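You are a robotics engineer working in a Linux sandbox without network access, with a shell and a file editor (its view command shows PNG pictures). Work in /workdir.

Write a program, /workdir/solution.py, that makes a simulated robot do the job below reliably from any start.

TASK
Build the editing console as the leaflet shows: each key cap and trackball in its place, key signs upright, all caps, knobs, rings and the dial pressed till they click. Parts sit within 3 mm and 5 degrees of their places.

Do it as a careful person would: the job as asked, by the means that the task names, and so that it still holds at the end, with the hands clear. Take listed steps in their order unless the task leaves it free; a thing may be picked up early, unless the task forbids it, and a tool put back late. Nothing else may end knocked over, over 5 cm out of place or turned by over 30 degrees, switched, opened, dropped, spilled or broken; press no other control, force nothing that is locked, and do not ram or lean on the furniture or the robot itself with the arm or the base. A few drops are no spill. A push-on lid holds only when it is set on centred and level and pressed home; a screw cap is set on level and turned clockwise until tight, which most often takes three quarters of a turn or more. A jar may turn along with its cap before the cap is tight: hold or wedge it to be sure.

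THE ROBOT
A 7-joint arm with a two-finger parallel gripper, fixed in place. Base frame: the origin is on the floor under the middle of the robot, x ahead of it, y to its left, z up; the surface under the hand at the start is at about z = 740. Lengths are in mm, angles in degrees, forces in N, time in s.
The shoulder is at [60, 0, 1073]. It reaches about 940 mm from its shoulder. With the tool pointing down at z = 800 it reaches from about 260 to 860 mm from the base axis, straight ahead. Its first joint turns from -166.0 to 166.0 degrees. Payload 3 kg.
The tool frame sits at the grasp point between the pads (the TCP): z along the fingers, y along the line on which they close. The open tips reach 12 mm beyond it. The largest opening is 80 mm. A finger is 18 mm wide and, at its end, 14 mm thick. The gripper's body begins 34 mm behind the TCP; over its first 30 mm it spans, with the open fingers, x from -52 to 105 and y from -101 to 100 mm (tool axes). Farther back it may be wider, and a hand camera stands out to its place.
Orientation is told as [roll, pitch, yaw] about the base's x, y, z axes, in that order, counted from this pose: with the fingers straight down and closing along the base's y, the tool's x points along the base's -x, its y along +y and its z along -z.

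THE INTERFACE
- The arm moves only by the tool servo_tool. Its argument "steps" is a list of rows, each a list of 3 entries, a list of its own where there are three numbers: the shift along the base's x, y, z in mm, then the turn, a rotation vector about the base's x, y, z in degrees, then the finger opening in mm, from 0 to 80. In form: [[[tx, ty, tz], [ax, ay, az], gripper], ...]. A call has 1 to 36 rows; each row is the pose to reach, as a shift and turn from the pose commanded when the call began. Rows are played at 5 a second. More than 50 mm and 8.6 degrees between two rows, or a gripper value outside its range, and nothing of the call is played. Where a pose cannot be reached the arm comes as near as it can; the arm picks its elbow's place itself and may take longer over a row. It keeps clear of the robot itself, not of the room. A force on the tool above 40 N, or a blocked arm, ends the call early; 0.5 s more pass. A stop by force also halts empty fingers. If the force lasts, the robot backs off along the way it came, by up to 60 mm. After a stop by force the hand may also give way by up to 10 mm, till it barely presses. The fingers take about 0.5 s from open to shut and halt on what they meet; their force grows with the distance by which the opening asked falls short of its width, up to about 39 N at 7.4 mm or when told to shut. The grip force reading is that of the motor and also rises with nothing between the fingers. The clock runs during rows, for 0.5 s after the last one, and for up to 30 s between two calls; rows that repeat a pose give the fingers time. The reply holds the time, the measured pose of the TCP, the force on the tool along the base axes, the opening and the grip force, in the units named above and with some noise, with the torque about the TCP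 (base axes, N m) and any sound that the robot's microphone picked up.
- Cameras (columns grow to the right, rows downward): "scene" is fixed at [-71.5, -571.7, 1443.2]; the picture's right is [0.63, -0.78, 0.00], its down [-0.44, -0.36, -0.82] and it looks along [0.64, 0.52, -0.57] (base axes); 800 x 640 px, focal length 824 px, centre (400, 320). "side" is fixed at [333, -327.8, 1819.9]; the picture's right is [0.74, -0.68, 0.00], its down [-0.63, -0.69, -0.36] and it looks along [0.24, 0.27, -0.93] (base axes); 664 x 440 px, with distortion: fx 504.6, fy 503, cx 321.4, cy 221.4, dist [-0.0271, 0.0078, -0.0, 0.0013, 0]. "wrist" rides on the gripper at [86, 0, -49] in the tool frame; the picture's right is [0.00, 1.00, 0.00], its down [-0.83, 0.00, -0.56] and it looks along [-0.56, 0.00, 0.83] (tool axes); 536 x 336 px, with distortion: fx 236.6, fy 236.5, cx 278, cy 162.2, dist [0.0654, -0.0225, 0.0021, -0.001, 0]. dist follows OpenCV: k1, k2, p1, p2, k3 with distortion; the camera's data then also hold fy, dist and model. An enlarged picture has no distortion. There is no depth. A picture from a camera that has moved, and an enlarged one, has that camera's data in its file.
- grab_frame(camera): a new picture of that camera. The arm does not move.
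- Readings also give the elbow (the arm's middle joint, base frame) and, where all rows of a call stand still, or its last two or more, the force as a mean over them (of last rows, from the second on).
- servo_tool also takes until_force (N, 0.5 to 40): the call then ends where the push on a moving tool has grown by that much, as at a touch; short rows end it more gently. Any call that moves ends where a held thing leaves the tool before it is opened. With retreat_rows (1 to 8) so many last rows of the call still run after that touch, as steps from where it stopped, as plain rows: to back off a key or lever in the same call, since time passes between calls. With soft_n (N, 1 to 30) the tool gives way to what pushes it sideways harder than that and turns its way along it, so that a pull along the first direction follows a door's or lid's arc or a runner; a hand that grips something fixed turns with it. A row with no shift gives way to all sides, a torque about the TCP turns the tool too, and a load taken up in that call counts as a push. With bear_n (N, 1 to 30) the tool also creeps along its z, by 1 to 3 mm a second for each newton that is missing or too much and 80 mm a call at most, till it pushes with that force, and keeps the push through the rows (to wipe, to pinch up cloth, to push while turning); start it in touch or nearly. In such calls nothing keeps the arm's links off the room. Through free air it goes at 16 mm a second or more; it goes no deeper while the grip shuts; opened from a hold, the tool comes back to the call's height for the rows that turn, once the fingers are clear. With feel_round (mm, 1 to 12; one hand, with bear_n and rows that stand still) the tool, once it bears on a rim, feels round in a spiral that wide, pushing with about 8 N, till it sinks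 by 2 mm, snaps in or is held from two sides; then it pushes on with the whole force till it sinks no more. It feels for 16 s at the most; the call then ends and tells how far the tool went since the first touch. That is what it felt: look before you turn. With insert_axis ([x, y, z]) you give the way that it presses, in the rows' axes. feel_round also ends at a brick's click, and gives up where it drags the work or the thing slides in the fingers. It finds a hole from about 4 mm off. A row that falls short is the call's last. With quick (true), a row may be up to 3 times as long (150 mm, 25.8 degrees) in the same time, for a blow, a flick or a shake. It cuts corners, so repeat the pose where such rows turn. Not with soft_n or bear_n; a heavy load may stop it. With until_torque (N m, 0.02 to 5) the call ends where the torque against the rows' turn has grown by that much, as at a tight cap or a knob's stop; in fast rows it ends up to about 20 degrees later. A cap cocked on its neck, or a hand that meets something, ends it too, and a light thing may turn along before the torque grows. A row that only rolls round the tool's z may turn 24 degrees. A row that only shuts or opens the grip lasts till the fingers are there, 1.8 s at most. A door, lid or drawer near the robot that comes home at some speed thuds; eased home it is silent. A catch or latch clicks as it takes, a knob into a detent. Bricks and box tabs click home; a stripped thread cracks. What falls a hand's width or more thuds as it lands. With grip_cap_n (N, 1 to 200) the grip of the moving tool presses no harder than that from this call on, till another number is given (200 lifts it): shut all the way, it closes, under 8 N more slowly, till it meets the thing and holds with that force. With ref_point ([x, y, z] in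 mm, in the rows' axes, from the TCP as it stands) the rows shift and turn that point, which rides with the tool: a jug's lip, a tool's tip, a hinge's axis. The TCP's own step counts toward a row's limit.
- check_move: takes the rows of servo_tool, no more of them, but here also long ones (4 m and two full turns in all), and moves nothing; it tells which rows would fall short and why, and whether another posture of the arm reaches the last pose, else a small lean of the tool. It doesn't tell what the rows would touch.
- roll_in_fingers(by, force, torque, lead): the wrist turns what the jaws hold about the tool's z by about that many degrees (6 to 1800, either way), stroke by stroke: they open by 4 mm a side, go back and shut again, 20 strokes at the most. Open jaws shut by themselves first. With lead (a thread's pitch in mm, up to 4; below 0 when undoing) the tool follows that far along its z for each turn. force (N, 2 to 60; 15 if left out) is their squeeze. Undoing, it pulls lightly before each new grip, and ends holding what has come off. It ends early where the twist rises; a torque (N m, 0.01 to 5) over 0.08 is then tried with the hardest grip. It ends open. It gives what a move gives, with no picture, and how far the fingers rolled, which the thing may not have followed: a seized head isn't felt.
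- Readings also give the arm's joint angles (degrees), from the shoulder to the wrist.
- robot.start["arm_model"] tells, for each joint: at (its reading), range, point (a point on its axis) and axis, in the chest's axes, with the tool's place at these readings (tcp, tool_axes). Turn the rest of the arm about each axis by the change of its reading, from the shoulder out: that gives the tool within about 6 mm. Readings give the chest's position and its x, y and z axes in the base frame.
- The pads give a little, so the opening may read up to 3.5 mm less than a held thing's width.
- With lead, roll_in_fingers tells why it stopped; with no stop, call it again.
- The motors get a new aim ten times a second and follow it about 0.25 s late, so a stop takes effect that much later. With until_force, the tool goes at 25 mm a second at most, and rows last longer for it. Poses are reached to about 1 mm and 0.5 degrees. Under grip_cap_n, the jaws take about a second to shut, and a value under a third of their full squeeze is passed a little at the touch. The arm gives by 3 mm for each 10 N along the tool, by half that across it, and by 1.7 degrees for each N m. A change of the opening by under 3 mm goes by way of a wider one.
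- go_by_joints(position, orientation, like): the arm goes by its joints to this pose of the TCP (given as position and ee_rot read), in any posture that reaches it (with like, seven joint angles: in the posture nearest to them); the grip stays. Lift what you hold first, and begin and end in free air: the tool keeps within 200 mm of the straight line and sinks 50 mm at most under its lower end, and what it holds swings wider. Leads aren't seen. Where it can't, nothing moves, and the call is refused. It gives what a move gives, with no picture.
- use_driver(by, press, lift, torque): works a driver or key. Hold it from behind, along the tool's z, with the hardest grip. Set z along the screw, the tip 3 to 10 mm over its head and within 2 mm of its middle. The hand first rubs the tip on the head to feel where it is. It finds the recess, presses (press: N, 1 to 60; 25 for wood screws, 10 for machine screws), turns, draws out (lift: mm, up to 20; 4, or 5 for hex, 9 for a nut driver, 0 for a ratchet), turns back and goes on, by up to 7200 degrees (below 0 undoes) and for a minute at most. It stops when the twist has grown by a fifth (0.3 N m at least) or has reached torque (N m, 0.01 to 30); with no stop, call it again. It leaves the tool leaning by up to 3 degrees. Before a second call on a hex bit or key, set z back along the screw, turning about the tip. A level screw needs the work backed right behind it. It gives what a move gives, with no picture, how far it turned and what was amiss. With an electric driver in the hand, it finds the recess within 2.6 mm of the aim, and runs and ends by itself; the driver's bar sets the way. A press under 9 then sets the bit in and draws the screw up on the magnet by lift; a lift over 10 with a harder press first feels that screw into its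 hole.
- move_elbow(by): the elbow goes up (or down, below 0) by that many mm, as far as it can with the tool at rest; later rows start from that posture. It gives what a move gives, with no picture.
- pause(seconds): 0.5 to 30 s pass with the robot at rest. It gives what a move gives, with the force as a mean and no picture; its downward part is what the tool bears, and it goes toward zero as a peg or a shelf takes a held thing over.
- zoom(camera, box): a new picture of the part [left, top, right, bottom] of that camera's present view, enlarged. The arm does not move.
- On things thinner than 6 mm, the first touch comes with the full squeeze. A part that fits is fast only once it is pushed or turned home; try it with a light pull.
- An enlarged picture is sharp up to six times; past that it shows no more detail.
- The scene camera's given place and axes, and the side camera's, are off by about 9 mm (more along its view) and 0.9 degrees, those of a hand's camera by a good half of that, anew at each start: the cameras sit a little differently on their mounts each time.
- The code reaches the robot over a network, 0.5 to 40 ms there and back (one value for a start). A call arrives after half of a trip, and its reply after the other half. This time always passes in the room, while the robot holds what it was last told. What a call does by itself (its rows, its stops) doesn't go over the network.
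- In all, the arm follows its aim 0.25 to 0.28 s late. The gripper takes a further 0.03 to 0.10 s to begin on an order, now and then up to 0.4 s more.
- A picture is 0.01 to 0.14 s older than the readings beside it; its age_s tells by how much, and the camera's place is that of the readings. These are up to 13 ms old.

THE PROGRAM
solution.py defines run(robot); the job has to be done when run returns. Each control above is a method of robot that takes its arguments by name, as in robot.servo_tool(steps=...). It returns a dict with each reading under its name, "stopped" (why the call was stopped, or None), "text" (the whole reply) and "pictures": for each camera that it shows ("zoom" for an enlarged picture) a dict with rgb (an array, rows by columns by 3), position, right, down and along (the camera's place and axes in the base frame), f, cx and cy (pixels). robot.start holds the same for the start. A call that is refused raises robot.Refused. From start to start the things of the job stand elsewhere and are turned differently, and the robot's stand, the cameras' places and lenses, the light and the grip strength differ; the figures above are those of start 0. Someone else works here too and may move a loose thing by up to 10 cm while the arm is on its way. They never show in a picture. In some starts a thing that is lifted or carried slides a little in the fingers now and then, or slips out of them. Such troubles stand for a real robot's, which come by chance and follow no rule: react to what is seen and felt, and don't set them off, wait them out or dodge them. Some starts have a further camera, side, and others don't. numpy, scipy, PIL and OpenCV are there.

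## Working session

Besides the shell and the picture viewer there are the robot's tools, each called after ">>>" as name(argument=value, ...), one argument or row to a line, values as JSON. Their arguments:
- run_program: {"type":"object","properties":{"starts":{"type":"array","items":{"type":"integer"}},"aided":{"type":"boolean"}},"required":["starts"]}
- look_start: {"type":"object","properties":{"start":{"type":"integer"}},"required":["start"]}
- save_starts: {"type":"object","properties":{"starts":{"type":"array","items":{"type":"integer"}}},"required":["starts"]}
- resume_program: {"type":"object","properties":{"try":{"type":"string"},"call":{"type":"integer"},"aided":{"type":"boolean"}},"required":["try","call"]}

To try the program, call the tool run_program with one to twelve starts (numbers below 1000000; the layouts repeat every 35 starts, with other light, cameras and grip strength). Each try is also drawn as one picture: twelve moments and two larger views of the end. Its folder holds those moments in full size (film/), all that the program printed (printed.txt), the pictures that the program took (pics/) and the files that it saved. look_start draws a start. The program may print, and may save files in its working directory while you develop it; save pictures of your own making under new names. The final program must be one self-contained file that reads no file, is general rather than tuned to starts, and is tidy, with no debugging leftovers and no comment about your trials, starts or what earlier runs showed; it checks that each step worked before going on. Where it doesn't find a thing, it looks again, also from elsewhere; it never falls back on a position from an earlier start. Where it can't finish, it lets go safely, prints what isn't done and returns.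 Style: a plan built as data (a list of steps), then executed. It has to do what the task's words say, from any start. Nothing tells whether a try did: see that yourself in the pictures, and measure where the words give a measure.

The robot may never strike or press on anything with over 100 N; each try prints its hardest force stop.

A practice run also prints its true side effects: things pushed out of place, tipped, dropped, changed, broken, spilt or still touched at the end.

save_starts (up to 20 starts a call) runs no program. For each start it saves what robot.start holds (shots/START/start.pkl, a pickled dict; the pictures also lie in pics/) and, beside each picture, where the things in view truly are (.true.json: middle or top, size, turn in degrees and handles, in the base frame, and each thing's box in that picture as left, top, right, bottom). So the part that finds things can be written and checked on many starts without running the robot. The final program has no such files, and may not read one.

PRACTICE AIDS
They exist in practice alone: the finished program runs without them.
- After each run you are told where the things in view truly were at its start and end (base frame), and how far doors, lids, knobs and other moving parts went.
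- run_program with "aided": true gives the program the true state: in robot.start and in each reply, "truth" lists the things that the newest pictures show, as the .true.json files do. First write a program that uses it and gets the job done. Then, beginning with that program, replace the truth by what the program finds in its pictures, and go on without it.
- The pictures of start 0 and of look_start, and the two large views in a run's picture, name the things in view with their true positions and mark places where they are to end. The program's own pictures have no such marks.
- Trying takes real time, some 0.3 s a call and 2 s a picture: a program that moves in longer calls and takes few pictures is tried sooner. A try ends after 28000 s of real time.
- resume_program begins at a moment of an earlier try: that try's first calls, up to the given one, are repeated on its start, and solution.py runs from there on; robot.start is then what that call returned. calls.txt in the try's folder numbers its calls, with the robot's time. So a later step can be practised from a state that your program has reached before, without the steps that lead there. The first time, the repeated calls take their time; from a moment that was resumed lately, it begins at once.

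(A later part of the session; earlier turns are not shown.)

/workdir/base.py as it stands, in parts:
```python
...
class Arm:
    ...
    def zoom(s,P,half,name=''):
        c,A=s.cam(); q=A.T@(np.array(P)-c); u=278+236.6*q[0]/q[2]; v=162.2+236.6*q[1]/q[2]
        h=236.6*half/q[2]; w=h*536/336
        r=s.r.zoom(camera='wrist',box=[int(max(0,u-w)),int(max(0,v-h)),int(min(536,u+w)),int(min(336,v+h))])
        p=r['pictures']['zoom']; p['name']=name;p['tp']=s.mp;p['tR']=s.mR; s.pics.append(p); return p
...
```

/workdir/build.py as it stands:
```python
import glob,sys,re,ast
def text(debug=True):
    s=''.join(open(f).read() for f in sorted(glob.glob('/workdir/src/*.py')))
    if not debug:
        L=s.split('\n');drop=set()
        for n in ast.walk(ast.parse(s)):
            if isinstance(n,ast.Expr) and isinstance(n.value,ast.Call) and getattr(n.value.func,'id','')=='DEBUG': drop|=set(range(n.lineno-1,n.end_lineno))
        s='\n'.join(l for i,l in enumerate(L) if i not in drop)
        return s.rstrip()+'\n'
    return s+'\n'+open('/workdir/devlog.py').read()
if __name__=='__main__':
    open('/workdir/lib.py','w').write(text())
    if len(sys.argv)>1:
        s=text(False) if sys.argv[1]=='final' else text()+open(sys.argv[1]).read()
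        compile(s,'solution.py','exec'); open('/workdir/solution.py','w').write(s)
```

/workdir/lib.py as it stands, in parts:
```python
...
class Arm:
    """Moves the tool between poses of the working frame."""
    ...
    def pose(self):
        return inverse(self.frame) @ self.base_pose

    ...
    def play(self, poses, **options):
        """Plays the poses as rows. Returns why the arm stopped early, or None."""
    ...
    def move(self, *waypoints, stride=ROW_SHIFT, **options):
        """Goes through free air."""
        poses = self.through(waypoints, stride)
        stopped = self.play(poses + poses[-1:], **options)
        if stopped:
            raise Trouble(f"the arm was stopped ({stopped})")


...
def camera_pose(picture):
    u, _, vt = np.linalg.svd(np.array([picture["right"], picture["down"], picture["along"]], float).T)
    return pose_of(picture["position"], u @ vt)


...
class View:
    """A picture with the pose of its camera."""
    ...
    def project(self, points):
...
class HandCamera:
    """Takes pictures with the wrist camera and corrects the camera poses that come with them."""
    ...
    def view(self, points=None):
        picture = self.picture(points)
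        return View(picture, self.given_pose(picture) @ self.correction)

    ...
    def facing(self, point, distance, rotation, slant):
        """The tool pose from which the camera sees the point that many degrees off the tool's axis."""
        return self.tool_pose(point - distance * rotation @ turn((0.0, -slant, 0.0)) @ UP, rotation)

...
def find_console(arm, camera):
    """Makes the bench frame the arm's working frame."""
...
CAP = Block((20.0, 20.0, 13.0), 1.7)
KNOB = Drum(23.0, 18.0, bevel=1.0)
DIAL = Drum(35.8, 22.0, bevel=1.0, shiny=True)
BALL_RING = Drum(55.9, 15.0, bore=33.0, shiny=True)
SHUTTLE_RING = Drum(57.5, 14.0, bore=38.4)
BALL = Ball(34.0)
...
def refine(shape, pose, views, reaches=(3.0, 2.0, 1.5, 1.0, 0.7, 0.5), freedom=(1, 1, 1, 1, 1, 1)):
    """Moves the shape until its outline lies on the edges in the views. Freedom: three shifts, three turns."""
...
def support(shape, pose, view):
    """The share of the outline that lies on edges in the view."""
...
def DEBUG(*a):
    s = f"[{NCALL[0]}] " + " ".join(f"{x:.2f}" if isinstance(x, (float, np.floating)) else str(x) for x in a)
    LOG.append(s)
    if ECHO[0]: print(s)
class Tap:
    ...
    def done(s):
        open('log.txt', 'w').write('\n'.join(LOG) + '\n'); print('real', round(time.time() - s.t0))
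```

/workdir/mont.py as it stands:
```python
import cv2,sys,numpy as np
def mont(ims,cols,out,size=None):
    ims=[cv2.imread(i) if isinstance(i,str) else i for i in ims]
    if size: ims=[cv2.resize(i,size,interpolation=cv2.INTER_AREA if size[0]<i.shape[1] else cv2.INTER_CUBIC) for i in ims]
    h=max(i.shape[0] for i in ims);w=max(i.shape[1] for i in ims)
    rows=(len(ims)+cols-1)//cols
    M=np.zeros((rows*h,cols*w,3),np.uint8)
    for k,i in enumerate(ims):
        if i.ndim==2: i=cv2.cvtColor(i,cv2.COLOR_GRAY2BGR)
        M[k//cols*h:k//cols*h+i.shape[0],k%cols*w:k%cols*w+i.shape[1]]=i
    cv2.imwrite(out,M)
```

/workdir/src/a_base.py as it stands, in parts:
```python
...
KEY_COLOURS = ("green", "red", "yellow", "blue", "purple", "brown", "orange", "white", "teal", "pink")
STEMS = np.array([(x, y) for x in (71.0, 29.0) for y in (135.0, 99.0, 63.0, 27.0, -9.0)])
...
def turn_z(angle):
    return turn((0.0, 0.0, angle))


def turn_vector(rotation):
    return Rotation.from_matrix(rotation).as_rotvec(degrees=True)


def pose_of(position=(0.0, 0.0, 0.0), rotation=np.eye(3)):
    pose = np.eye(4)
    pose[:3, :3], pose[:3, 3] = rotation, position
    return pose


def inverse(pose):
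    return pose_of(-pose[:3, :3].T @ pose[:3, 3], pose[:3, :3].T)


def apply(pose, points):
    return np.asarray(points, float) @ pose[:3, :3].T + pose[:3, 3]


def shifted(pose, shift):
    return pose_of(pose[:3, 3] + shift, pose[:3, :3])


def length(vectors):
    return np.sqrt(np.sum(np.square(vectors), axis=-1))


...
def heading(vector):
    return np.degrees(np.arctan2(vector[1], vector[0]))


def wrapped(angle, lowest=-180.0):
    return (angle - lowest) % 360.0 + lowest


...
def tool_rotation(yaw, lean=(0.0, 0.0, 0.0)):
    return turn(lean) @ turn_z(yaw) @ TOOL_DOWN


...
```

```bash
cd /workdir
cat > t_common.py <<'E'
def pack(v): return dict(rgb=v.rgb.astype(np.uint8),f=v.focal[0],fy=v.focal[1],cx=v.centre[0]+.5,cy=v.centre[1]+.5,dist=v.dist,pose=v.pose)
CUBE=np.array(list(itertools.product((-1,1),repeat=3)))
def settle(arm,pose,tol=.25):
    for i in range(5):
        e=pose[:3,3]-arm.pose[:3,3]; a=length(turn_vector(pose[:3,:3]@arm.pose[:3,:3].T)); DEBUG('err',e,a)
        if length(e)<tol and a<.3: break
        arm.play([pose])
def grip(arm,w,**k):
    arm.opening=w; arm.reply=arm.robot.servo_tool(steps=[[[0,0,0],[0,0,0],w]],**k)
def true_pose(arm,t): return pose_of(apply(inverse(arm.frame),t['centre'])+(0,0,1),turn_z(t['yaw']-heading(arm.frame[:,0])+90))
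def scene_zoom(arm,P,h=60,cam='scene'):
    p=arm.robot.start['pictures'][cam]; v=View(p,inverse(arm.frame)@camera_pose(p)); u,w=v.project(P)
    return arm.robot.zoom(camera=cam,box=[int(max(0,u-h*1.25)),int(max(0,w-h)),int(u+h*1.25),int(w+h)])
E
cat t_common.py > t_e1.py; cat >> t_e1.py <<'E'
def run(robot):
    robot=Tap(robot); out={}
    try:
        arm=Arm(robot); cam=HandCamera(arm); find_console(arm,cam)
        out['frame']=arm.frame; out['mount']=cam.mount
        T={t['name']:t for t in robot.start['truth']}
        for name,err,mode in (('green',0,0),('yellow',.7,0),('white',1.4,0),('red',2.2,0),('blue',2.2,1)):
            p=true_pose(arm,T[name+' key cap']); P=p[:3,3]
            k=min((-90,90),key=lambda k:abs(wrapped(heading(p[:,0])+k-45)))
            yaw=wrapped(heading(p[:,0])+k); vs=[]
            for dy,sl in ((40 if yaw<45 else -40,40),(0,18)):
                arm.move(cam.facing(P,200,tool_rotation(yaw+dy),sl)); vs.append(cam.view(P+CUBE*16))
            p=refine(CAP,p,vs,freedom=(1,1,1,0,0,1)); DEBUG(name,P,p[:3,3],[support(CAP,p,v) for v in vs])
            g=pose_of(p[:3,3]+(0,0,7),tool_rotation(heading(p[:,0])+k))
            arm.opening=32; arm.move(shifted(g,(0,0,25))); settle(arm,shifted(g,(0,0,25))); arm.move(g); settle(arm,g)
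            grip(arm,0); DEBUG(arm.reply['text'])
            held=inverse(arm.pose)@p
            arm.move(shifted(g,(0,0,80)))
            S=np.r_[STEMS[KEY_COLOURS.index(name)],46.3]
            goal=pose_of(S+(0,0,6.5+6))
            arm.move(shifted(goal,(0,0,30))@inverse(held))
            v=cam.view(apply(arm.pose@held,CUBE*14)); out[name]=(pack(v),arm.pose,held)
            DEBUG('held',held[:3,3],(inverse(arm.pose)@refine(CAP,arm.pose@held,[v],(1,.7,.5,.3)))[:3,3])
            held[1,3]=0
            g=shifted(goal,(0,err,0))@inverse(held)
            arm.move(g); settle(arm,g); cam.view(apply(arm.pose@held,CUBE*20))
            if mode==0:
                for i in range(16):
                    arm.reply=robot.servo_tool(steps=[[[0,0,-4 if i==0 else -1.5],[0,0,0],0]])
                    DEBUG('cap at',(arm.pose@held)[:3,3]-S*(1,1,0),arm.reply['wrist_force'])
                    if abs(arm.reply['wrist_force'][2])>27: break
            else:
                arm.reply=robot.servo_tool(steps=[[[0,0,-10],[0,0,0],0]],until_force=3); DEBUG(arm.reply['text'])
                arm.reply=robot.servo_tool(steps=[[[0,0,0],[0,0,0],0]]*3,bear_n=20,feel_round=4); DEBUG(arm.reply['text'])
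                DEBUG('cap at',(arm.pose@held)[:3,3]-S*(1,1,0),arm.reply['wrist_force'])
            scene_zoom(arm,S)
            grip(arm,26); cam.view(S+CUBE*20)
            arm.move(shifted(g,(0,0,60))); v=cam.view(S+CUBE*16)
            arm.move(cam.facing(S,200,tool_rotation(0),40)); vs=[v,cam.view(S+CUBE*16)]
            q=refine(CAP,pose_of(S+(0,0,1)),vs); DEBUG('placed',q[:3,3]-S*(1,1,0),turn_vector(q[:3,:3]),[support(CAP,q,v) for v in vs])
    finally:
        pickle.dump(out,open('meas.pkl','wb')); robot.done()
E
python3 build.py t_e1.py
```

```text
(no output)
```

>>> run_program(
  starts=[0],
  aided=true,
)

```text
start 0: the program ran to its end; ended at 230 s after 249 calls; force stops 0; side effects: none; picture: runs/010_start0/film.png
truly, at the start (base frame, mm): black trackball middle [674.0, -368.0, 757.0], turned 80.0 degrees; grey trackball middle [439.0, -234.0, 757.0], turned 13.0 degrees; white trackball middle [672.0, -279.0, 766.0], turned -29.0 degrees; green key cap middle [605.0, 306.0, 755.0], turned 106.0 degrees; red key cap middle [414.0, 336.0, 746.0], turned 108.0 degrees; yellow key cap middle [667.0, 225.0, 755.0], turned 65.0 degrees; blue key cap middle [632.0, 352.0, 755.0], turned 99.0 degrees; purple key cap middle [540.0, 392.0, 750.0], turned -173.0 degrees; brown key cap middle [738.0, 190.0, 755.0], turned 82.0 degrees; orange key cap middle [758.0, 349.0, 755.0], turned 165.0 degrees; white key cap middle [420.0, 116.0, 746.0], turned 67.0 degrees; teal key cap middle [767.0, 97.0, 755.0], turned 152.0 degrees; pink key cap middle [610.0, 228.0, 755.0], turned -44.0 degrees; silver ball ring middle [591.0, -350.0, 753.0], turned 96.0 degrees; silver ball ring middle [747.0, -281.0, 756.0], turned 139.0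 degrees; silver ball ring middle [770.0, -175.0, 756.0], turned -21.0 degrees
truly, at the end (base frame, mm): black trackball middle [674.0, -368.0, 757.0], turned 80.0 degrees; grey trackball middle [439.0, -234.0, 757.0], turned 13.0 degrees; white trackball middle [672.0, -279.0, 766.0], turned -29.0 degrees; green key cap middle [686.0, 156.0, 788.0], turned -90.0 degrees; red key cap middle [686.0, 120.0, 788.0], turned -91.0 degrees; yellow key cap middle [686.0, 84.0, 788.0], turned -90.0 degrees; blue key cap middle [686.0, 48.0, 789.0], turned -90.0 degrees; purple key cap middle [540.0, 392.0, 750.0], turned -173.0 degrees; brown key cap middle [738.0, 190.0, 755.0], turned 82.0 degrees; orange key cap middle [758.0, 349.0, 755.0], turned 165.0 degrees; white key cap middle [645.0, 84.0, 787.0], turned -90.0 degrees; teal key cap middle [767.0, 97.0, 755.0], turned 152.0 degrees; pink key cap middle [610.0, 228.0, 755.0], turned -44.0 degrees; silver ball ring middle [591.0, -350.0, 753.0], turned 95.0 degrees; silver ball ring middle [747.0, -281.0, 756.0], turned 139.0 degrees; silver ball ring middle [770.0, -175.0, 756.0], turned -21.0 degrees
real 331
```

```bash
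cd /workdir && grep -v calib runs/010_start0/log.txt | sed -n '16,62p' | cut -c1-260; echo; grep -E 'cap at|placed|held|sound|click|heard' runs/010_start0/log.txt | cut -c1-330 | tail -n +12
```

```text
[24] green [-10.09 285.96  15.67] [ -9.98 286.19  15.08] [0.9293508153370327, 0.9439665613279002]
[25]    > servo_tool 4 [   4.7  -17.8 -114.7]  t 33.30 [604.4, 304.2, 786.6] [0.0, -0.4, 105.9] F [0.0, 0.0, 0.0] w 32.00 0.10  
[25] err [0.71 2.03 0.8 ] 0.40
[26]    > servo_tool 1 [0.7 2.  0.8]  t 34.00 [605.9, 307.2, 787.6] [-0.2, 0.0, 105.9] F [0.7, -0.4, -0.7] w 32.00 0.10  
[26] err [-0.79 -0.97 -0.2 ] 0.20
[27]    > servo_tool 1 [-0.8 -1.  -0.2]  t 34.70 [605.2, 306.5, 787.7] [0.3, 0.2, 105.9] F [0.0, 0.5, -0.5] w 32.00 0.00  
[27] err [-0.09 -0.27 -0.3 ] 0.36
[28]    > servo_tool 1 [-0.1 -0.3 -0.3]  t 35.50 [605.1, 306.5, 786.6] [-0.2, 0.0, 105.9] F [0.6, -0.5, -0.4] w 32.00 0.00  
[28] err [ 0.01 -0.27  0.8 ] 0.20
[29]    > servo_tool 1 [ 0.  -0.3  0.8]  t 36.20 [605.1, 306.3, 787.6] [-0.2, 0.0, 105.9] F [-0.3, -0.4, -0.3] w 32.00 0.10  
[29] err [ 0.01 -0.07 -0.2 ] 0.20
[30]    > servo_tool 2 [  0.   -0.1 -25.2]  t 37.20 [604.7, 306.1, 763.5] [0.2, 0.2, 105.9] F [-0.2, -0.7, -0.9] w 32.00 0.10  
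[30] err [ 0.41  0.13 -1.1 ] 0.28
[31]    > servo_tool 1 [ 0.4  0.1 -1.1]  t 37.90 [605.4, 306.5, 762.6] [0.0, -0.4, 105.9] F [-0.3, 0.1, -0.2] w 32.00 0.00  
[31] err [-0.29 -0.27 -0.2 ] 0.40
[32]    > servo_tool 1 [-0.3 -0.3 -0.2]  t 38.60 [605.5, 306.1, 762.1] [0.2, 0.2, 105.9] F [0.9, -0.4, 0.2] w 32.00 0.00  
[32] err [-0.39  0.13  0.3 ] 0.28
[33]    > servo_tool 1 [-0.4  0.1  0.3]  t 39.40 [605.4, 306.0, 762.1] [-0.2, 0.0, 105.9] F [0.1, 0.7, 0.6] w 32.00 0.00  
[33] err [-0.29  0.23  0.3 ] 0.20
[34]    > servo_tool 1 [-0.3  0.2  0.3]  t 40.10 [604.8, 306.9, 761.9] [-0.2, 0.0, 105.9] F [0.3, 0.5, -0.7] w 32.00 0.20  
[34] err [ 0.31 -0.67  0.5 ] 0.20
[35]    > servo_tool 1 [ 0.3 -0.7  0.5]  t 40.90 [605.6, 306.0, 763.0] [0.2, 0.2, 105.9] F [-0.4, -0.1, -1.5] w 32.00 0.10  
[36]    > servo_tool 1 [0 0 0]  t 41.80 [605.4, 306.1, 763.1] [0.2, 0.2, 105.9] F [0.3, -0.4, -0.7] w 19.30 38.90  {'mean force': [0.18, 0.33, 0.22]}
[36] t: 41.8
position: [605.4, 306.1, 763.1]
ee_rot: [0.2, 0.2, 105.9]
wrist_force: [0.3, -0.4, -0.7]
mean force: [0.18, 0.33, 0.22]
ft_torque: [-0.01, -0.04, 0.01]
grip_width: 19.3
grasp_force: 38.9
joint angles: [18.5, 41.8, 10.7, 107.6, -13.7, 32.1, -67.6]
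elbow: [312.1, 101.6, 1253.6]
joints allow a turn about the tool's z of: [230.0, -160.0]
chest position: [-0.2, -0.0, 1073.1]
chest axes: [[1.0, 0.0, 0.0], [0.0, 1.0, 0.0], [0.0, 0.0, 1.0]]
[37]    > servo_tool 3 [-0.3  0.1 79.3]  t 42.90 [604.3, 305.0, 841.6] [0.0, -0.4, 105.8] F [-0.1, -0.8, 0.6] w 19.30 39.10  
[38]    > servo_tool 20 [  67.9 -124.8   -4. ]  t 47.50 [672.7, 182.2, 837.6] [0.4, 0.3, -56.9] F [-0.9, 0.0, 0.7] w 19.30 38.50  
[39]    > servo_tool 5 [ 13.6 -25.   -0.8]  t 49.00 [686.7, 156.9, 836.5] [0.5, 0.4, -89.7] F [0.0, 0.1, 0.7] w 19.30 38.90  
[40] held [-0.23  0.22  7.7 ] [-0.37  0.07  7.53]
[41]    > servo_tool 2 [ -0.6  -1.7 -29.7]  t 50.00 [686.8, 155.5, 807.9] [0.1, 0.1, -90.2] F [1.0, 0.2, -0.3] w 19.30 39.00  
[41] err [-0.74 -0.26 -1.08] 0.24
[42]    > servo_tool 1 [-0.7 -0.3 -1.1]  t 50.70 [686.0, 154.8, 806.6] [0.1, 0.0, -90.1] F [0.0, 0.4, -0.1] w 19.30 38.70  
[42] err [0.06 0.44 0.22] 0.24
[43]    > servo_tool 1 [0.1 0.4 0.2]  t 51.50 [686.0, 154.7, 808.0] [0.1, 0.0, -90.1] F [0.1, -0.4, 0.0] w 19.30 38.90  
[43] err [ 0.06  0.54 -1.18] 0.24
[44]    > servo_tool 1 [ 0.1  0.5 -1.2]  t 52.20 [685.7, 155.5, 805.8] [0.1, 0.8, -90.1] F [0.6, 0.1, 0.2] w 19.30 38.90  

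[57] cap at [-0.44  0.4  46.28] [-4.2, -1.8, 9.9]
[58] cap at [-0.44  0.4  46.28] [-4.8, -1.4, 13.3]
[59] cap at [-0.44  0.4  46.28] [-4.9, 0.4, 17.3]
[60] cap at [-0.46  0.4  46.27] [-8.6, 0.4, 19.6]
[61] cap at [-0.43  0.4  46.28] [-5.8, -0.3, 21.0]
[62] cap at [-0.33  0.4  46.28] [-7.9, -1.1, 24.1]
[63] cap at [-0.33  0.4  46.18] [-9.7, -1.1, 25.8]
[70] placed [-0.49  0.17 47.21] [-0.09  0.36 -0.06] [0.9566432558341974, 0.9589760409022355]
[86] held [0.02 0.12 7.02] [0.48 0.14 6.53]
[94] cap at [ 0.8   0.74 55.95] [0.1, 0.3, -0.4]
[95] cap at [ 1.    0.64 54.95] [-0.6, 0.1, 0.1]
[96] cap at [ 0.8   0.94 52.55] [0.1, -0.7, -0.2]
[97] cap at [ 0.9   0.64 51.75] [-0.7, -0.3, 0.2]
[98] cap at [ 1.1   1.04 50.55] [-3.2, -0.7, 2.6]
[99] cap at [ 0.9   1.04 50.45] [-2.6, -0.4, 4.7]
[100] cap at [ 0.3   0.94 47.15] [-3.4, -0.8, 1.3]
[101] cap at [ 0.21  0.84 46.95] [-0.9, -1.1, 2.0]
[102]    > servo_tool 1 [ 0.   0.  -1.5]  t 99.80 [685.7, 83.5, 793.5] [-0.4, -0.3, -90.1] F [-5.0, -2.3, 4.7] w 19.50 38.40  {'heard': 'snap'}
[102] cap at [-0.43  0.44 46.15] [-5.0, -2.3, 4.7]
[103] cap at [-0.43  0.56 46.15] [-4.7, -1.1, 8.0]
[104] cap at [-0.32  0.56 46.15] [-7.5, -2.2, 12.0]
[105] cap at [-0.3   0.67 46.15] [-8.5, -1.5, 15.9]
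[106] cap at [-0.3   0.67 46.15] [-9.7, -2.2, 19.6]
[107] cap at [-0.3   0.77 46.15] [-11.5, -2.8, 22.0]
[108] cap at [-0.2   0.78 46.15] [-12.4, -2.5, 24.5]
[109] cap at [-0.19  0.79 46.05] [-12.2, -1.1, 27.8]
[116] placed [ 0.07  0.12 47.06] [-0.44  0.41 -0.25] [0.9637188413696545, 0.9693206982850001]
[136] held [-0.09 -0.71  7.52] [-0.6  -0.32  6.97]
[144] cap at [-0.69  1.65 54.75] [0.4, -0.6, 0.2]
[145] cap at [-0.08  1.85 53.75] [0.6, 0.1, -1.4]
[146] cap at [-0.28  1.85 52.65] [-0.7, 0.6, -1.0]
[147] cap at [ 0.02  1.24 50.35] [-0.3, -2.2, 1.3]
[148] cap at [-0.38  1.24 49.45] [0.4, -3.4, 0.0]
[149] cap at [-0.08  1.34 47.95] [0.1, -2.1, 1.9]
[150]    > servo_tool 1 [ 0.   0.  -1.5]  t 141.40 [644.0, 83.8, 794.9] [0.1, -0.3, -90.2] F [1.6, -5.1, 2.0] w 19.70 38.80  {'heard': 'snap'}
[150] cap at [-0.07  0.64 47.05] [1.6, -5.1, 2.0]
[151] cap at [-0.07  0.64 47.05] [0.4, -3.1, 3.9]
[152] cap at [-0.07  0.64 46.95] [-2.3, -2.1, 9.1]
[153] cap at [-0.08  0.64 47.05] [-4.6, -3.5, 15.5]
[154] cap at [-0.08  0.64 46.95] [-7.8, -3.9, 17.0]
[155] cap at [ 0.03  0.64 46.95] [-8.0, -4.1, 21.9]
[156] cap at [ 0.03  0.64 46.95] [-9.2, -6.2, 24.9]
[157] cap at [ 0.03  0.65 46.95] [-12.2, -5.1, 28.2]
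[164] placed [ 0.33  0.91 47.31] [ 0.01 -0.09  0.27] [0.9744765199455715, 0.9639944433575315]
[183] held [-0.11  0.14  7.05] [-0.52  0.12  6.5 ]
[191] cap at [-0.49  1.9  54.43] [0.3, 0.4, -0.3]
[192] cap at [-0.69  1.9  53.23] [0.5, 0.0, -0.5]
[193] cap at [-0.79  1.9  51.53] [0.5, -0.5, -0.1]
[194] cap at [-0.19  1.4  50.73] [0.5, -1.0, 0.8]
[195] cap at [ 0.41  1.69 48.03] [0.3, -2.5, 0.1]
[196] cap at [ 0.12  1.79 47.63] [0.6, -2.7, 1.0]
[197]    > servo_tool 1 [ 0.   0.  -1.5]  t 183.90 [685.9, 120.2, 794.1] [0.1, -0.4, -89.6] F [-0.5, -2.5, 3.4] w 19.60 38.80  {'heard': 'snap'}
[197] cap at [-0.17  1.   46.73] [-0.5, -2.5, 3.4]
[198] cap at [-0.17  1.   46.73] [-1.0, -3.3, 5.8]
[199] cap at [-0.13  1.   46.73] [-1.5, -2.9, 8.6]
[200] cap at [-0.13  0.99 46.73] [-3.9, -4.3, 12.5]
[201] cap at [-0.13  0.99 46.73] [-5.3, -4.1, 14.7]
[202] cap at [-0.04  0.98 46.63] [-10.1, -4.2, 20.4]
[203] cap at [-0.03  1.08 46.63] [-8.7, -3.1, 22.7]
[204] cap at [-0.03  1.08 46.63] [-9.7, -4.2, 25.9]
[205] cap at [-0.03  1.07 46.53] [-10.3, -4.3, 28.1]
[212] placed [ 0.01  0.9  47.29] [ 0.75 -1.67 -0.04] [0.9401756387620376, 0.9546977623616729]
[233] held [ 0.08 -0.5   6.92] [-0.58 -0.24  6.54]
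[242]    > servo_tool 3 [0 0 0] {'bear_n': 20, 'feel_round': 4} t 225.30 [686.3, 48.3, 794.1] [0.1, -0.1, -89.6] F [0.1, 0.4, -0.4] w 19.40 38.70 stopped in row 3: it sank and bears again, or is held from two sides; the commanded pose is now the measured one {'mean force': [-3.32, -0.95, 7.93], 'the tool went since the first tou
stopped in row 3: it sank and bears again, or is held from two sides; the commanded pose is now the measured one
[242] cap at [ 0.23  1.33 46.86] [0.1, 0.4, -0.4]
[249] placed [ 0.27  0.71 48.33] [ 0.05 -0.13 -0.04] [0.9442593712777697, 0.9517192697650996]
```

```bash
cd /workdir && grep -E '^\[(24[0-3]|4[7-9]|5[0-7])\]' runs/010_start0/log.txt | cut -c1-500; ls runs/010_start0/pics | tail -40 | tr '\n' ' '; python3 - <<'E'
from mont import *
import glob
f=sorted(glob.glob('runs/010_start0/pics/*.png'))
mont(f[-16:-4],4,'v/a.png',(400,260))
E
```

```text
[48]    > servo_tool 1 [ 0  0 -4]  t 54.60 [686.0, 154.9, 803.5] [0.2, 0.6, -89.9] F [0.1, 0.3, -0.2] w 19.30 38.90  
[48] cap at [-0.06 -0.29 55.47] [0.1, 0.3, -0.2]
[49]    > servo_tool 1 [ 0.   0.  -1.5]  t 55.30 [686.0, 155.0, 802.2] [0.2, 0.6, -89.9] F [-0.6, -0.7, -0.3] w 19.30 38.80  
[49] cap at [-0.06 -0.19 54.17] [-0.6, -0.7, -0.3]
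[50]    > servo_tool 1 [ 0.   0.  -1.5]  t 56.00 [685.4, 155.7, 799.8] [0.3, 0.6, -89.9] F [0.6, 0.5, 0.8] w 19.30 39.00  
[50] cap at [-0.64  0.51 51.77] [0.6, 0.5, 0.8]
[51]    > servo_tool 1 [ 0.   0.  -1.5]  t 56.80 [685.2, 155.8, 799.0] [0.3, 0.6, -89.9] F [-1.3, -0.4, 0.1] w 19.30 38.90  
[51] cap at [-0.84  0.61 50.97] [-1.3, -0.4, 0.1]
[52]    > servo_tool 1 [ 0.   0.  -1.5]  t 57.50 [685.8, 155.2, 796.7] [0.2, 0.6, -89.9] F [0.4, -0.3, 0.4] w 19.30 38.90  
[52] cap at [-0.26  0.01 48.67] [0.4, -0.3, 0.4]
[53]    > servo_tool 1 [ 0.   0.  -1.5]  t 58.30 [685.7, 155.9, 795.5] [0.3, 0.5, -89.9] F [0.6, -0.5, 0.5] w 19.30 38.90  
[53] cap at [-0.34  0.7  47.48] [0.6, -0.5, 0.5]
[54]    > servo_tool 1 [ 0.   0.  -1.5]  t 59.00 [685.8, 155.9, 795.1] [0.3, 0.6, -89.9] F [0.6, -0.2, 2.5] w 19.30 38.90  
[54] cap at [-0.24  0.71 47.07] [0.6, -0.2, 2.5]
[55]    > servo_tool 1 [ 0.   0.  -1.5]  t 59.70 [685.5, 155.6, 794.3] [0.3, 0.5, -89.9] F [-1.2, -0.2, 3.4] w 19.30 38.80  {'heard': 'snap'}
[55] cap at [-0.54  0.4  46.28] [-1.2, -0.2, 3.4]
[56]    > servo_tool 1 [ 0.   0.  -1.5]  t 60.50 [685.6, 155.6, 794.3] [0.3, 0.5, -89.9] F [-2.2, -0.1, 7.5] w 19.30 39.10  
[56] cap at [-0.44  0.4  46.28] [-2.2, -0.1, 7.5]
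[57]    > servo_tool 1 [ 0.   0.  -1.5]  t 61.20 [685.6, 155.6, 794.3] [0.3, 0.5, -89.9] F [-4.2, -1.8, 9.9] w 19.30 38.90  
[57] cap at [-0.44  0.4  46.28] [-4.2, -1.8, 9.9]
[241]    > servo_tool 1 [  0   0 -10] {'until_force': 3} t 223.70 [686.6, 48.6, 796.9] [0.3, 0.1, -89.5] F [0.0, -1.2, 0.0] w 19.40 38.50  
[241] t: 223.7
[242]    > servo_tool 3 [0 0 0] {'bear_n': 20, 'feel_round': 4} t 225.30 [686.3, 48.3, 794.1] [0.1, -0.1, -89.6] F [0.1, 0.4, -0.4] w 19.40 38.70 stopped in row 3: it sank and bears again, or is held from two sides; the commanded pose is now the measured one {'mean force': [-3.32, -0.95, 7.93], 'the tool went since the first touch': [-0.7, -0.4, -0.7], 'stopped in row 3': 'it sank and bears again, or is held from two sides; the commanded pose is now the measured one'}
[242] t: 225.3
[242] cap at [ 0.23  1.33 46.86] [0.1, 0.4, -0.4]
181_zoom.json 181_zoom.png 183_zoom.json 183_zoom.png 185_zoom.json 185_zoom.png 187_zoom.json 187_zoom.png 190_zoom.json 190_zoom.png 192_zoom.json 192_zoom.png 209_zoom.json 209_zoom.png 216_zoom.json 216_zoom.png 233_zoom.json 233_zoom.png 235_zoom.json 235_zoom.png 238_zoom.json 238_zoom.png 240_zoom.json 240_zoom.png 242_zoom.json 242_zoom.png 244_zoom.json 244_zoom.png 263_zoom.json 263_zoom.png 270_zoom.json 270_zoom.png 273_zoom.json 273_zoom.png 275_zoom.json 275_zoom.png 277_zoom.json 277_zoom.png 280_zoom.json 280_zoom.png 
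```

View /workdir/v/a.png

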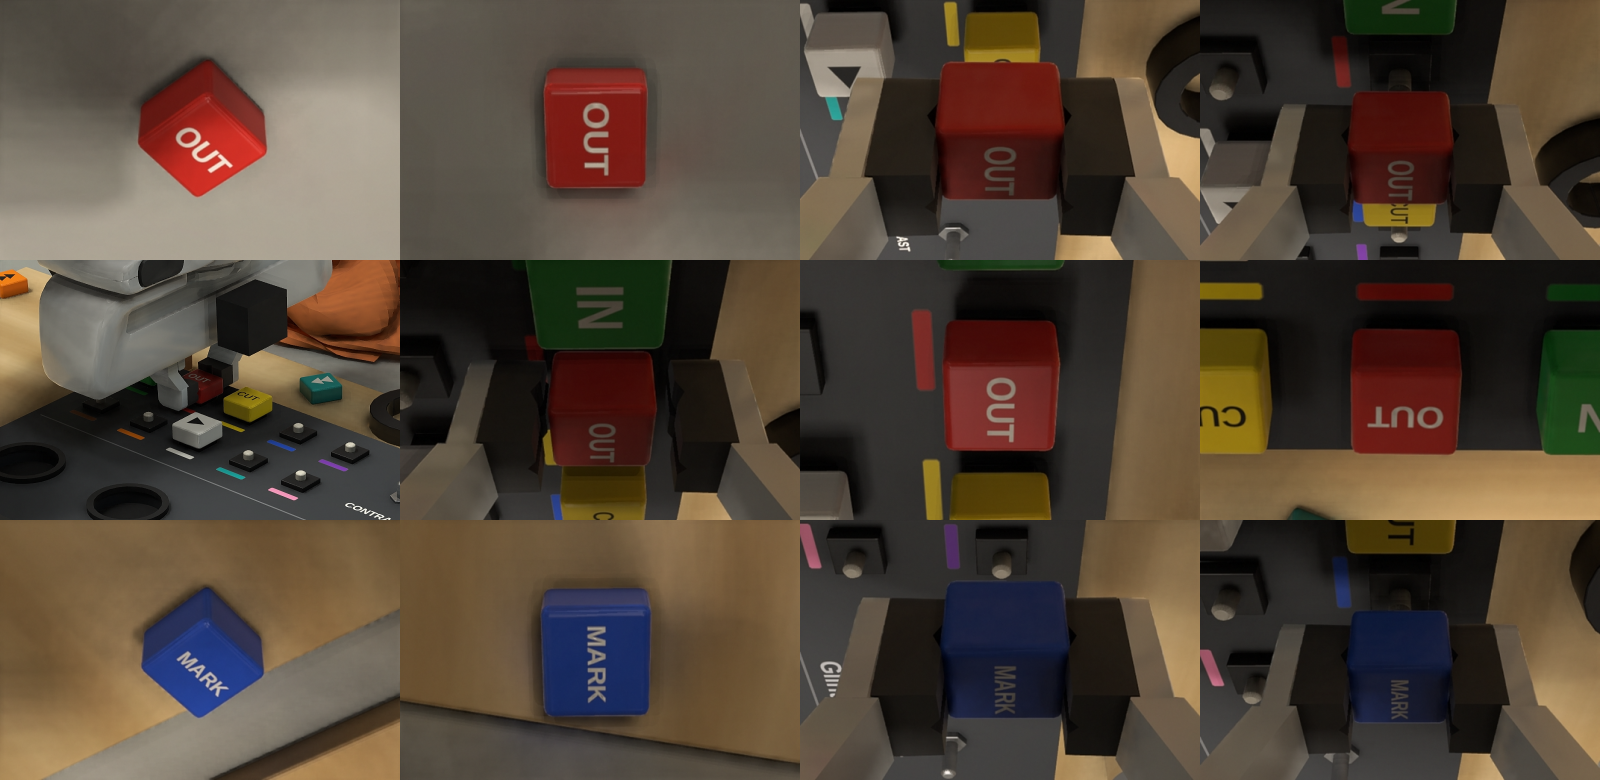

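```bash
cd /workdir
cat t_common.py > t_e2.py; cat >> t_e2.py <<'E'
def run(robot):
    robot=Tap(robot); out={}
    try:
        arm=Arm(robot); cam=HandCamera(arm); find_console(arm,cam)
        out['frame']=arm.frame; out['mount']=cam.mount
        B=lambda P:apply(inverse(arm.frame),P)
        for name,sh,P,S,z0,up,yaw in (('knob',KNOB,[453,282,749],(50,-60),61,3,0),('ball',BALL,[439,-234,757],(-48,43),54,7,0),('ring',BALL_RING,[747,-281,756],(-48,43),56,6,0),
                             ('bring',SHUTTLE_RING,[772,32,757],(-48,-114),52,6,0),('dial',DIAL,[735,-375,753],(-48,-114),67,13,0)):
            p=pose_of(B(P)); P=p[:3,3]; vs=[]
            for dy,sl in ((50,42),(-30,22)):
                arm.move(cam.facing(P,220,tool_rotation(yaw+dy),sl)); vs.append(cam.view(P+CUBE*(sh.radius+4)))
            p=refine(sh,p,vs,freedom=(1,1,1,0,0,0)); DEBUG(name,P,p[:3,3],[support(sh,p,v) for v in vs])
            g=pose_of(p[:3,3]+(0,0,up),tool_rotation(yaw))
            arm.opening=2*sh.radius+10; arm.move(shifted(g,(0,0,35))); arm.move(g); settle(arm,g,.8)
            grip(arm,0)
            held=inverse(arm.pose)@p
            arm.move(shifted(g,(0,0,80)))
            S=np.r_[S,0]
            goal=pose_of(S+(0,0,z0),turn_z(-60))
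            arm.move(shifted(goal,(0,0,30))@inverse(held))
            v=cam.view(apply(arm.pose@held,CUBE*(sh.radius+4))); out[name+'_held']=(pack(v),arm.pose,held,arm.reply['grip_width'])
            DEBUG('held',held[:3,3],(inverse(arm.pose)@refine(sh,arm.pose@held,[v],(1,.7,.5,.3)))[:3,3])
            held[1,3]=0
            g=goal@inverse(held)
            arm.move(g); arm.move(g)
            for i in range(20):
                arm.reply=robot.servo_tool(steps=[[[0,0,-1.5],[0,0,0],0]])
                DEBUG('cap at',(arm.pose@held)[:3,3]-S,arm.reply['wrist_force'],arm.reply.get('heard',''))
                if abs(arm.reply['wrist_force'][2])>(22 if name!='ball' else 3): break
            scene_zoom(arm,S+(0,0,45))
            grip(arm,2*sh.radius+8)
            C=S+(0,0,(arm.pose@held)[2,3])
            arm.move(shifted(g,(0,0,60))); vs=[]
            for y,sl in ((-60,15),(0,45),(70,45)):
                arm.move(cam.facing(C,200,tool_rotation(y),sl)); vs.append(cam.view(C+CUBE*(sh.radius+4)))
            q=refine(sh,pose_of(C),vs); DEBUG('placed',q[:3,3]-S,turn_vector(q[:3,:3]),[support(sh,q,v) for v in vs]); out[name]=[q]+[pack(v) for v in vs]
    finally:
        pickle.dump(out,open('meas.pkl','wb')); robot.done()
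E
python3 build.py t_e2.py
```

```text
(no output)
```

>>> run_program(
  starts=[0],
  aided=true,
)

```text
start 0: the program crashed; ended at 35 s after 26 calls; force stops 1, the hardest at 40 N; side effects: none; picture: runs/011_start0/film.png
truly, at the start (base frame, mm): black trackball middle [674.0, -368.0, 757.0], turned 80.0 degrees; grey trackball middle [439.0, -234.0, 757.0], turned 13.0 degrees; white trackball middle [672.0, -279.0, 766.0], turned -29.0 degrees; green key cap middle [605.0, 306.0, 755.0], turned 106.0 degrees; red key cap middle [414.0, 336.0, 746.0], turned 108.0 degrees; yellow key cap middle [667.0, 225.0, 755.0], turned 65.0 degrees; blue key cap middle [632.0, 352.0, 755.0], turned 99.0 degrees; purple key cap middle [540.0, 392.0, 750.0], turned -173.0 degrees; brown key cap middle [738.0, 190.0, 755.0], turned 82.0 degrees; orange key cap middle [758.0, 349.0, 755.0], turned 165.0 degrees; white key cap middle [420.0, 116.0, 746.0], turned 67.0 degrees; teal key cap middle [767.0, 97.0, 755.0], turned 152.0 degrees; pink key cap middle [610.0, 228.0, 755.0], turned -44.0 degrees; silver ball ring middle [591.0, -350.0, 753.0], turned 96.0 degrees; silver ball ring middle [747.0, -281.0, 756.0], turned 139.0 degrees; silver ball ring middle [770.0, -175.0, 756.0], turned -21.0 degrees
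truly, at the end (base frame, mm): black trackball middle [674.0, -368.0, 757.0], turned 80.0 degrees; grey trackball middle [439.0, -234.0, 757.0], turned 13.0 degrees; white trackball middle [672.0, -279.0, 766.0], turned -29.0 degrees; green key cap middle [605.0, 306.0, 755.0], turned 106.0 degrees; red key cap middle [414.0, 336.0, 746.0], turned 108.0 degrees; yellow key cap middle [667.0, 225.0, 755.0], turned 65.0 degrees; blue key cap middle [632.0, 352.0, 755.0], turned 99.0 degrees; brown key cap middle [738.0, 190.0, 755.0], turned 82.0 degrees; orange key cap middle [758.0, 349.0, 755.0], turned 165.0 degrees; white key cap middle [420.0, 116.0, 746.0], turned 67.0 degrees; teal key cap middle [767.0, 97.0, 755.0], turned 152.0 degrees; pink key cap middle [610.0, 228.0, 755.0], turned -44.0 degrees; silver ball ring middle [591.0, -350.0, 753.0], turned 96.0 degrees; silver ball ring middle [747.0, -281.0, 756.0], turned 139.0 degrees; silver ball ring middle [770.0, -175.0, 756.0], turned -21.0 degrees; black knob middle [847.0, 367.0, 749.0], turned -54.0 degrees
real 32
Traceback (most recent call last):
  File "solution.py", line 719, in run
    arm.opening=2*sh.radius+10; arm.move(shifted(g,(0,0,35))); arm.move(g); settle(arm,g,.8)
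                                                               ~~~~~~~~^^^
  File "solution.py", line 196, in move
    raise Trouble(f"the arm was stopped ({stopped})")
<run_path>.Trouble: the arm was stopped (stopped in row 2: the force on the tool passed its limit at 40 N (the readings are from after the stop); the commanded pose is now the measured one)
```

```bash
cd /workdir && grep -vE '>|calib|err' runs/011_start0/log.txt | cut -c1-150; grep -E ' 1 \[0 0 0' runs/011_start0/log.txt | cut -c1-150; python3 - <<'E'
from mont import *
import glob
f=sorted(glob.glob('runs/011_start0/pics/*.png'))[-35:]
mont([f[7*i+j] for i in range(5) for j in (1,2,3,4,5)],5,'v/a.png',(300,195))
E
```

```text
[0] board 0.46 [611.8  24. ] 0.00
[2] bars 0.87 [ 2.5 -4.5] 0.00
[20] kept None
[24] knob [-162.33  261.86    8.51] [-159.7   261.49    9.55] [0.8036207887992761, 0.8035084230033974]Traceback (most recent call last):
  File "<stdin>", line 4, in <module>
IndexError: list index out of range
```

View /workdir/v/a.png

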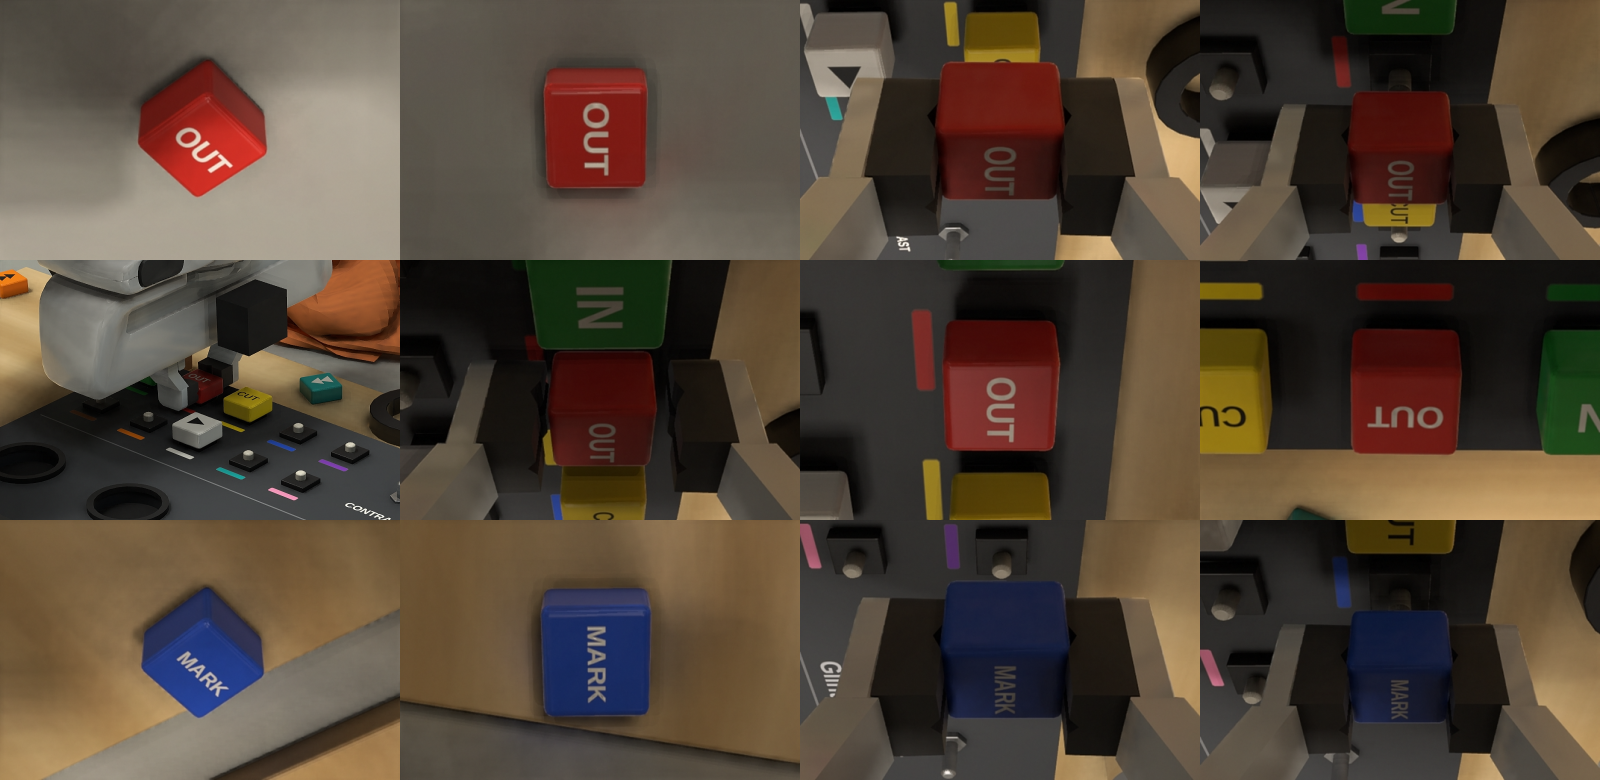

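```bash
cd /workdir && tail -4 runs/011_start0/log.txt | cut -c1-250; sed -i "s/(50,-60),61,3,0)/(50,-60),61,7,0)/" t_e2.py; python3 build.py t_e2.py
```

```text
[23]    > servo_tool 11 [42.5 49.  40. ]  t 32.40 [454.5, 281.5, 907.9] [0.0, 0.1, -29.9] F [-0.1, -0.4, 0.2] w 80.40 0.00  
[24] knob [-162.33  261.86    8.51] [-159.7   261.49    9.55] [0.8036207887992761, 0.8035084230033974]
[25]    > servo_tool 5 [   1.1    0.1 -119.9]  t 34.00 [452.8, 279.7, 786.5] [0.2, 0.1, 0.2] F [0.0, 0.0, 0.0] w 33.00 0.10  
[26]    > servo_tool 2 [  2.8   1.9 -33.5]  t 35.10 [456.7, 281.5, 752.6] [-0.2, 0.1, -0.2] F [0.8, -0.4, -0.7] w 33.00 0.10 stopped in row 2: the force on the tool passed its limit at 40 N (the readings are from after the stop); the commanded pose i
```

>>> run_program(
  starts=[0],
  aided=true,
)

```text
start 0: the program ran to its end; ended at 202 s after 205 calls; force stops 0; side effects: none; picture: runs/012_start0/film.png
truly, at the start (base frame, mm): black trackball middle [674.0, -368.0, 757.0], turned 80.0 degrees; grey trackball middle [439.0, -234.0, 757.0], turned 13.0 degrees; white trackball middle [672.0, -279.0, 766.0], turned -29.0 degrees; green key cap middle [605.0, 306.0, 755.0], turned 106.0 degrees; red key cap middle [414.0, 336.0, 746.0], turned 108.0 degrees; yellow key cap middle [667.0, 225.0, 755.0], turned 65.0 degrees; blue key cap middle [632.0, 352.0, 755.0], turned 99.0 degrees; purple key cap middle [540.0, 392.0, 750.0], turned -173.0 degrees; brown key cap middle [738.0, 190.0, 755.0], turned 82.0 degrees; orange key cap middle [758.0, 349.0, 755.0], turned 165.0 degrees; white key cap middle [420.0, 116.0, 746.0], turned 67.0 degrees; teal key cap middle [767.0, 97.0, 755.0], turned 152.0 degrees; pink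 key cap middle [610.0, 228.0, 755.0], turned -44.0 degrees; silver ball ring middle [591.0, -350.0, 753.0], turned 96.0 degrees; silver ball ring middle [747.0, -281.0, 756.0], turned 139.0 degrees; silver ball ring middle [770.0, -175.0, 756.0], turned -21.0 degrees
truly, at the end (base frame, mm): black trackball middle [674.0, -368.0, 757.0], turned 80.0 degrees; grey trackball middle [567.0, 63.0, 784.0], turned -51.0 degrees; white trackball middle [672.0, -279.0, 766.0], turned -29.0 degrees; green key cap middle [605.0, 306.0, 755.0], turned 106.0 degrees; red key cap middle [414.0, 336.0, 746.0], turned 108.0 degrees; yellow key cap middle [667.0, 225.0, 755.0], turned 65.0 degrees; blue key cap middle [632.0, 352.0, 755.0], turned 99.0 degrees; purple key cap middle [540.0, 392.0, 750.0], turned -173.0 degrees; brown key cap middle [738.0, 190.0, 755.0], turned 82.0 degrees; orange key cap middle [758.0, 349.0, 755.0], turned 165.0 degrees; white key cap middle [420.0, 116.0, 746.0], turned 67.0 degrees; teal key cap middle [767.0, 97.0, 755.0], turned 152.0 degrees; pink key cap middle [610.0, 228.0, 755.0], turned -44.0 degrees; silver ball ring middle [591.0, -350.0, 753.0], turned 95.0 degrees; silver ball ring middle [567.0, 63.0, 785.0], turned 84.0 degrees; silver ball ring middle [770.0, -175.0, 756.0], turned -21.0 degrees
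real 259
```

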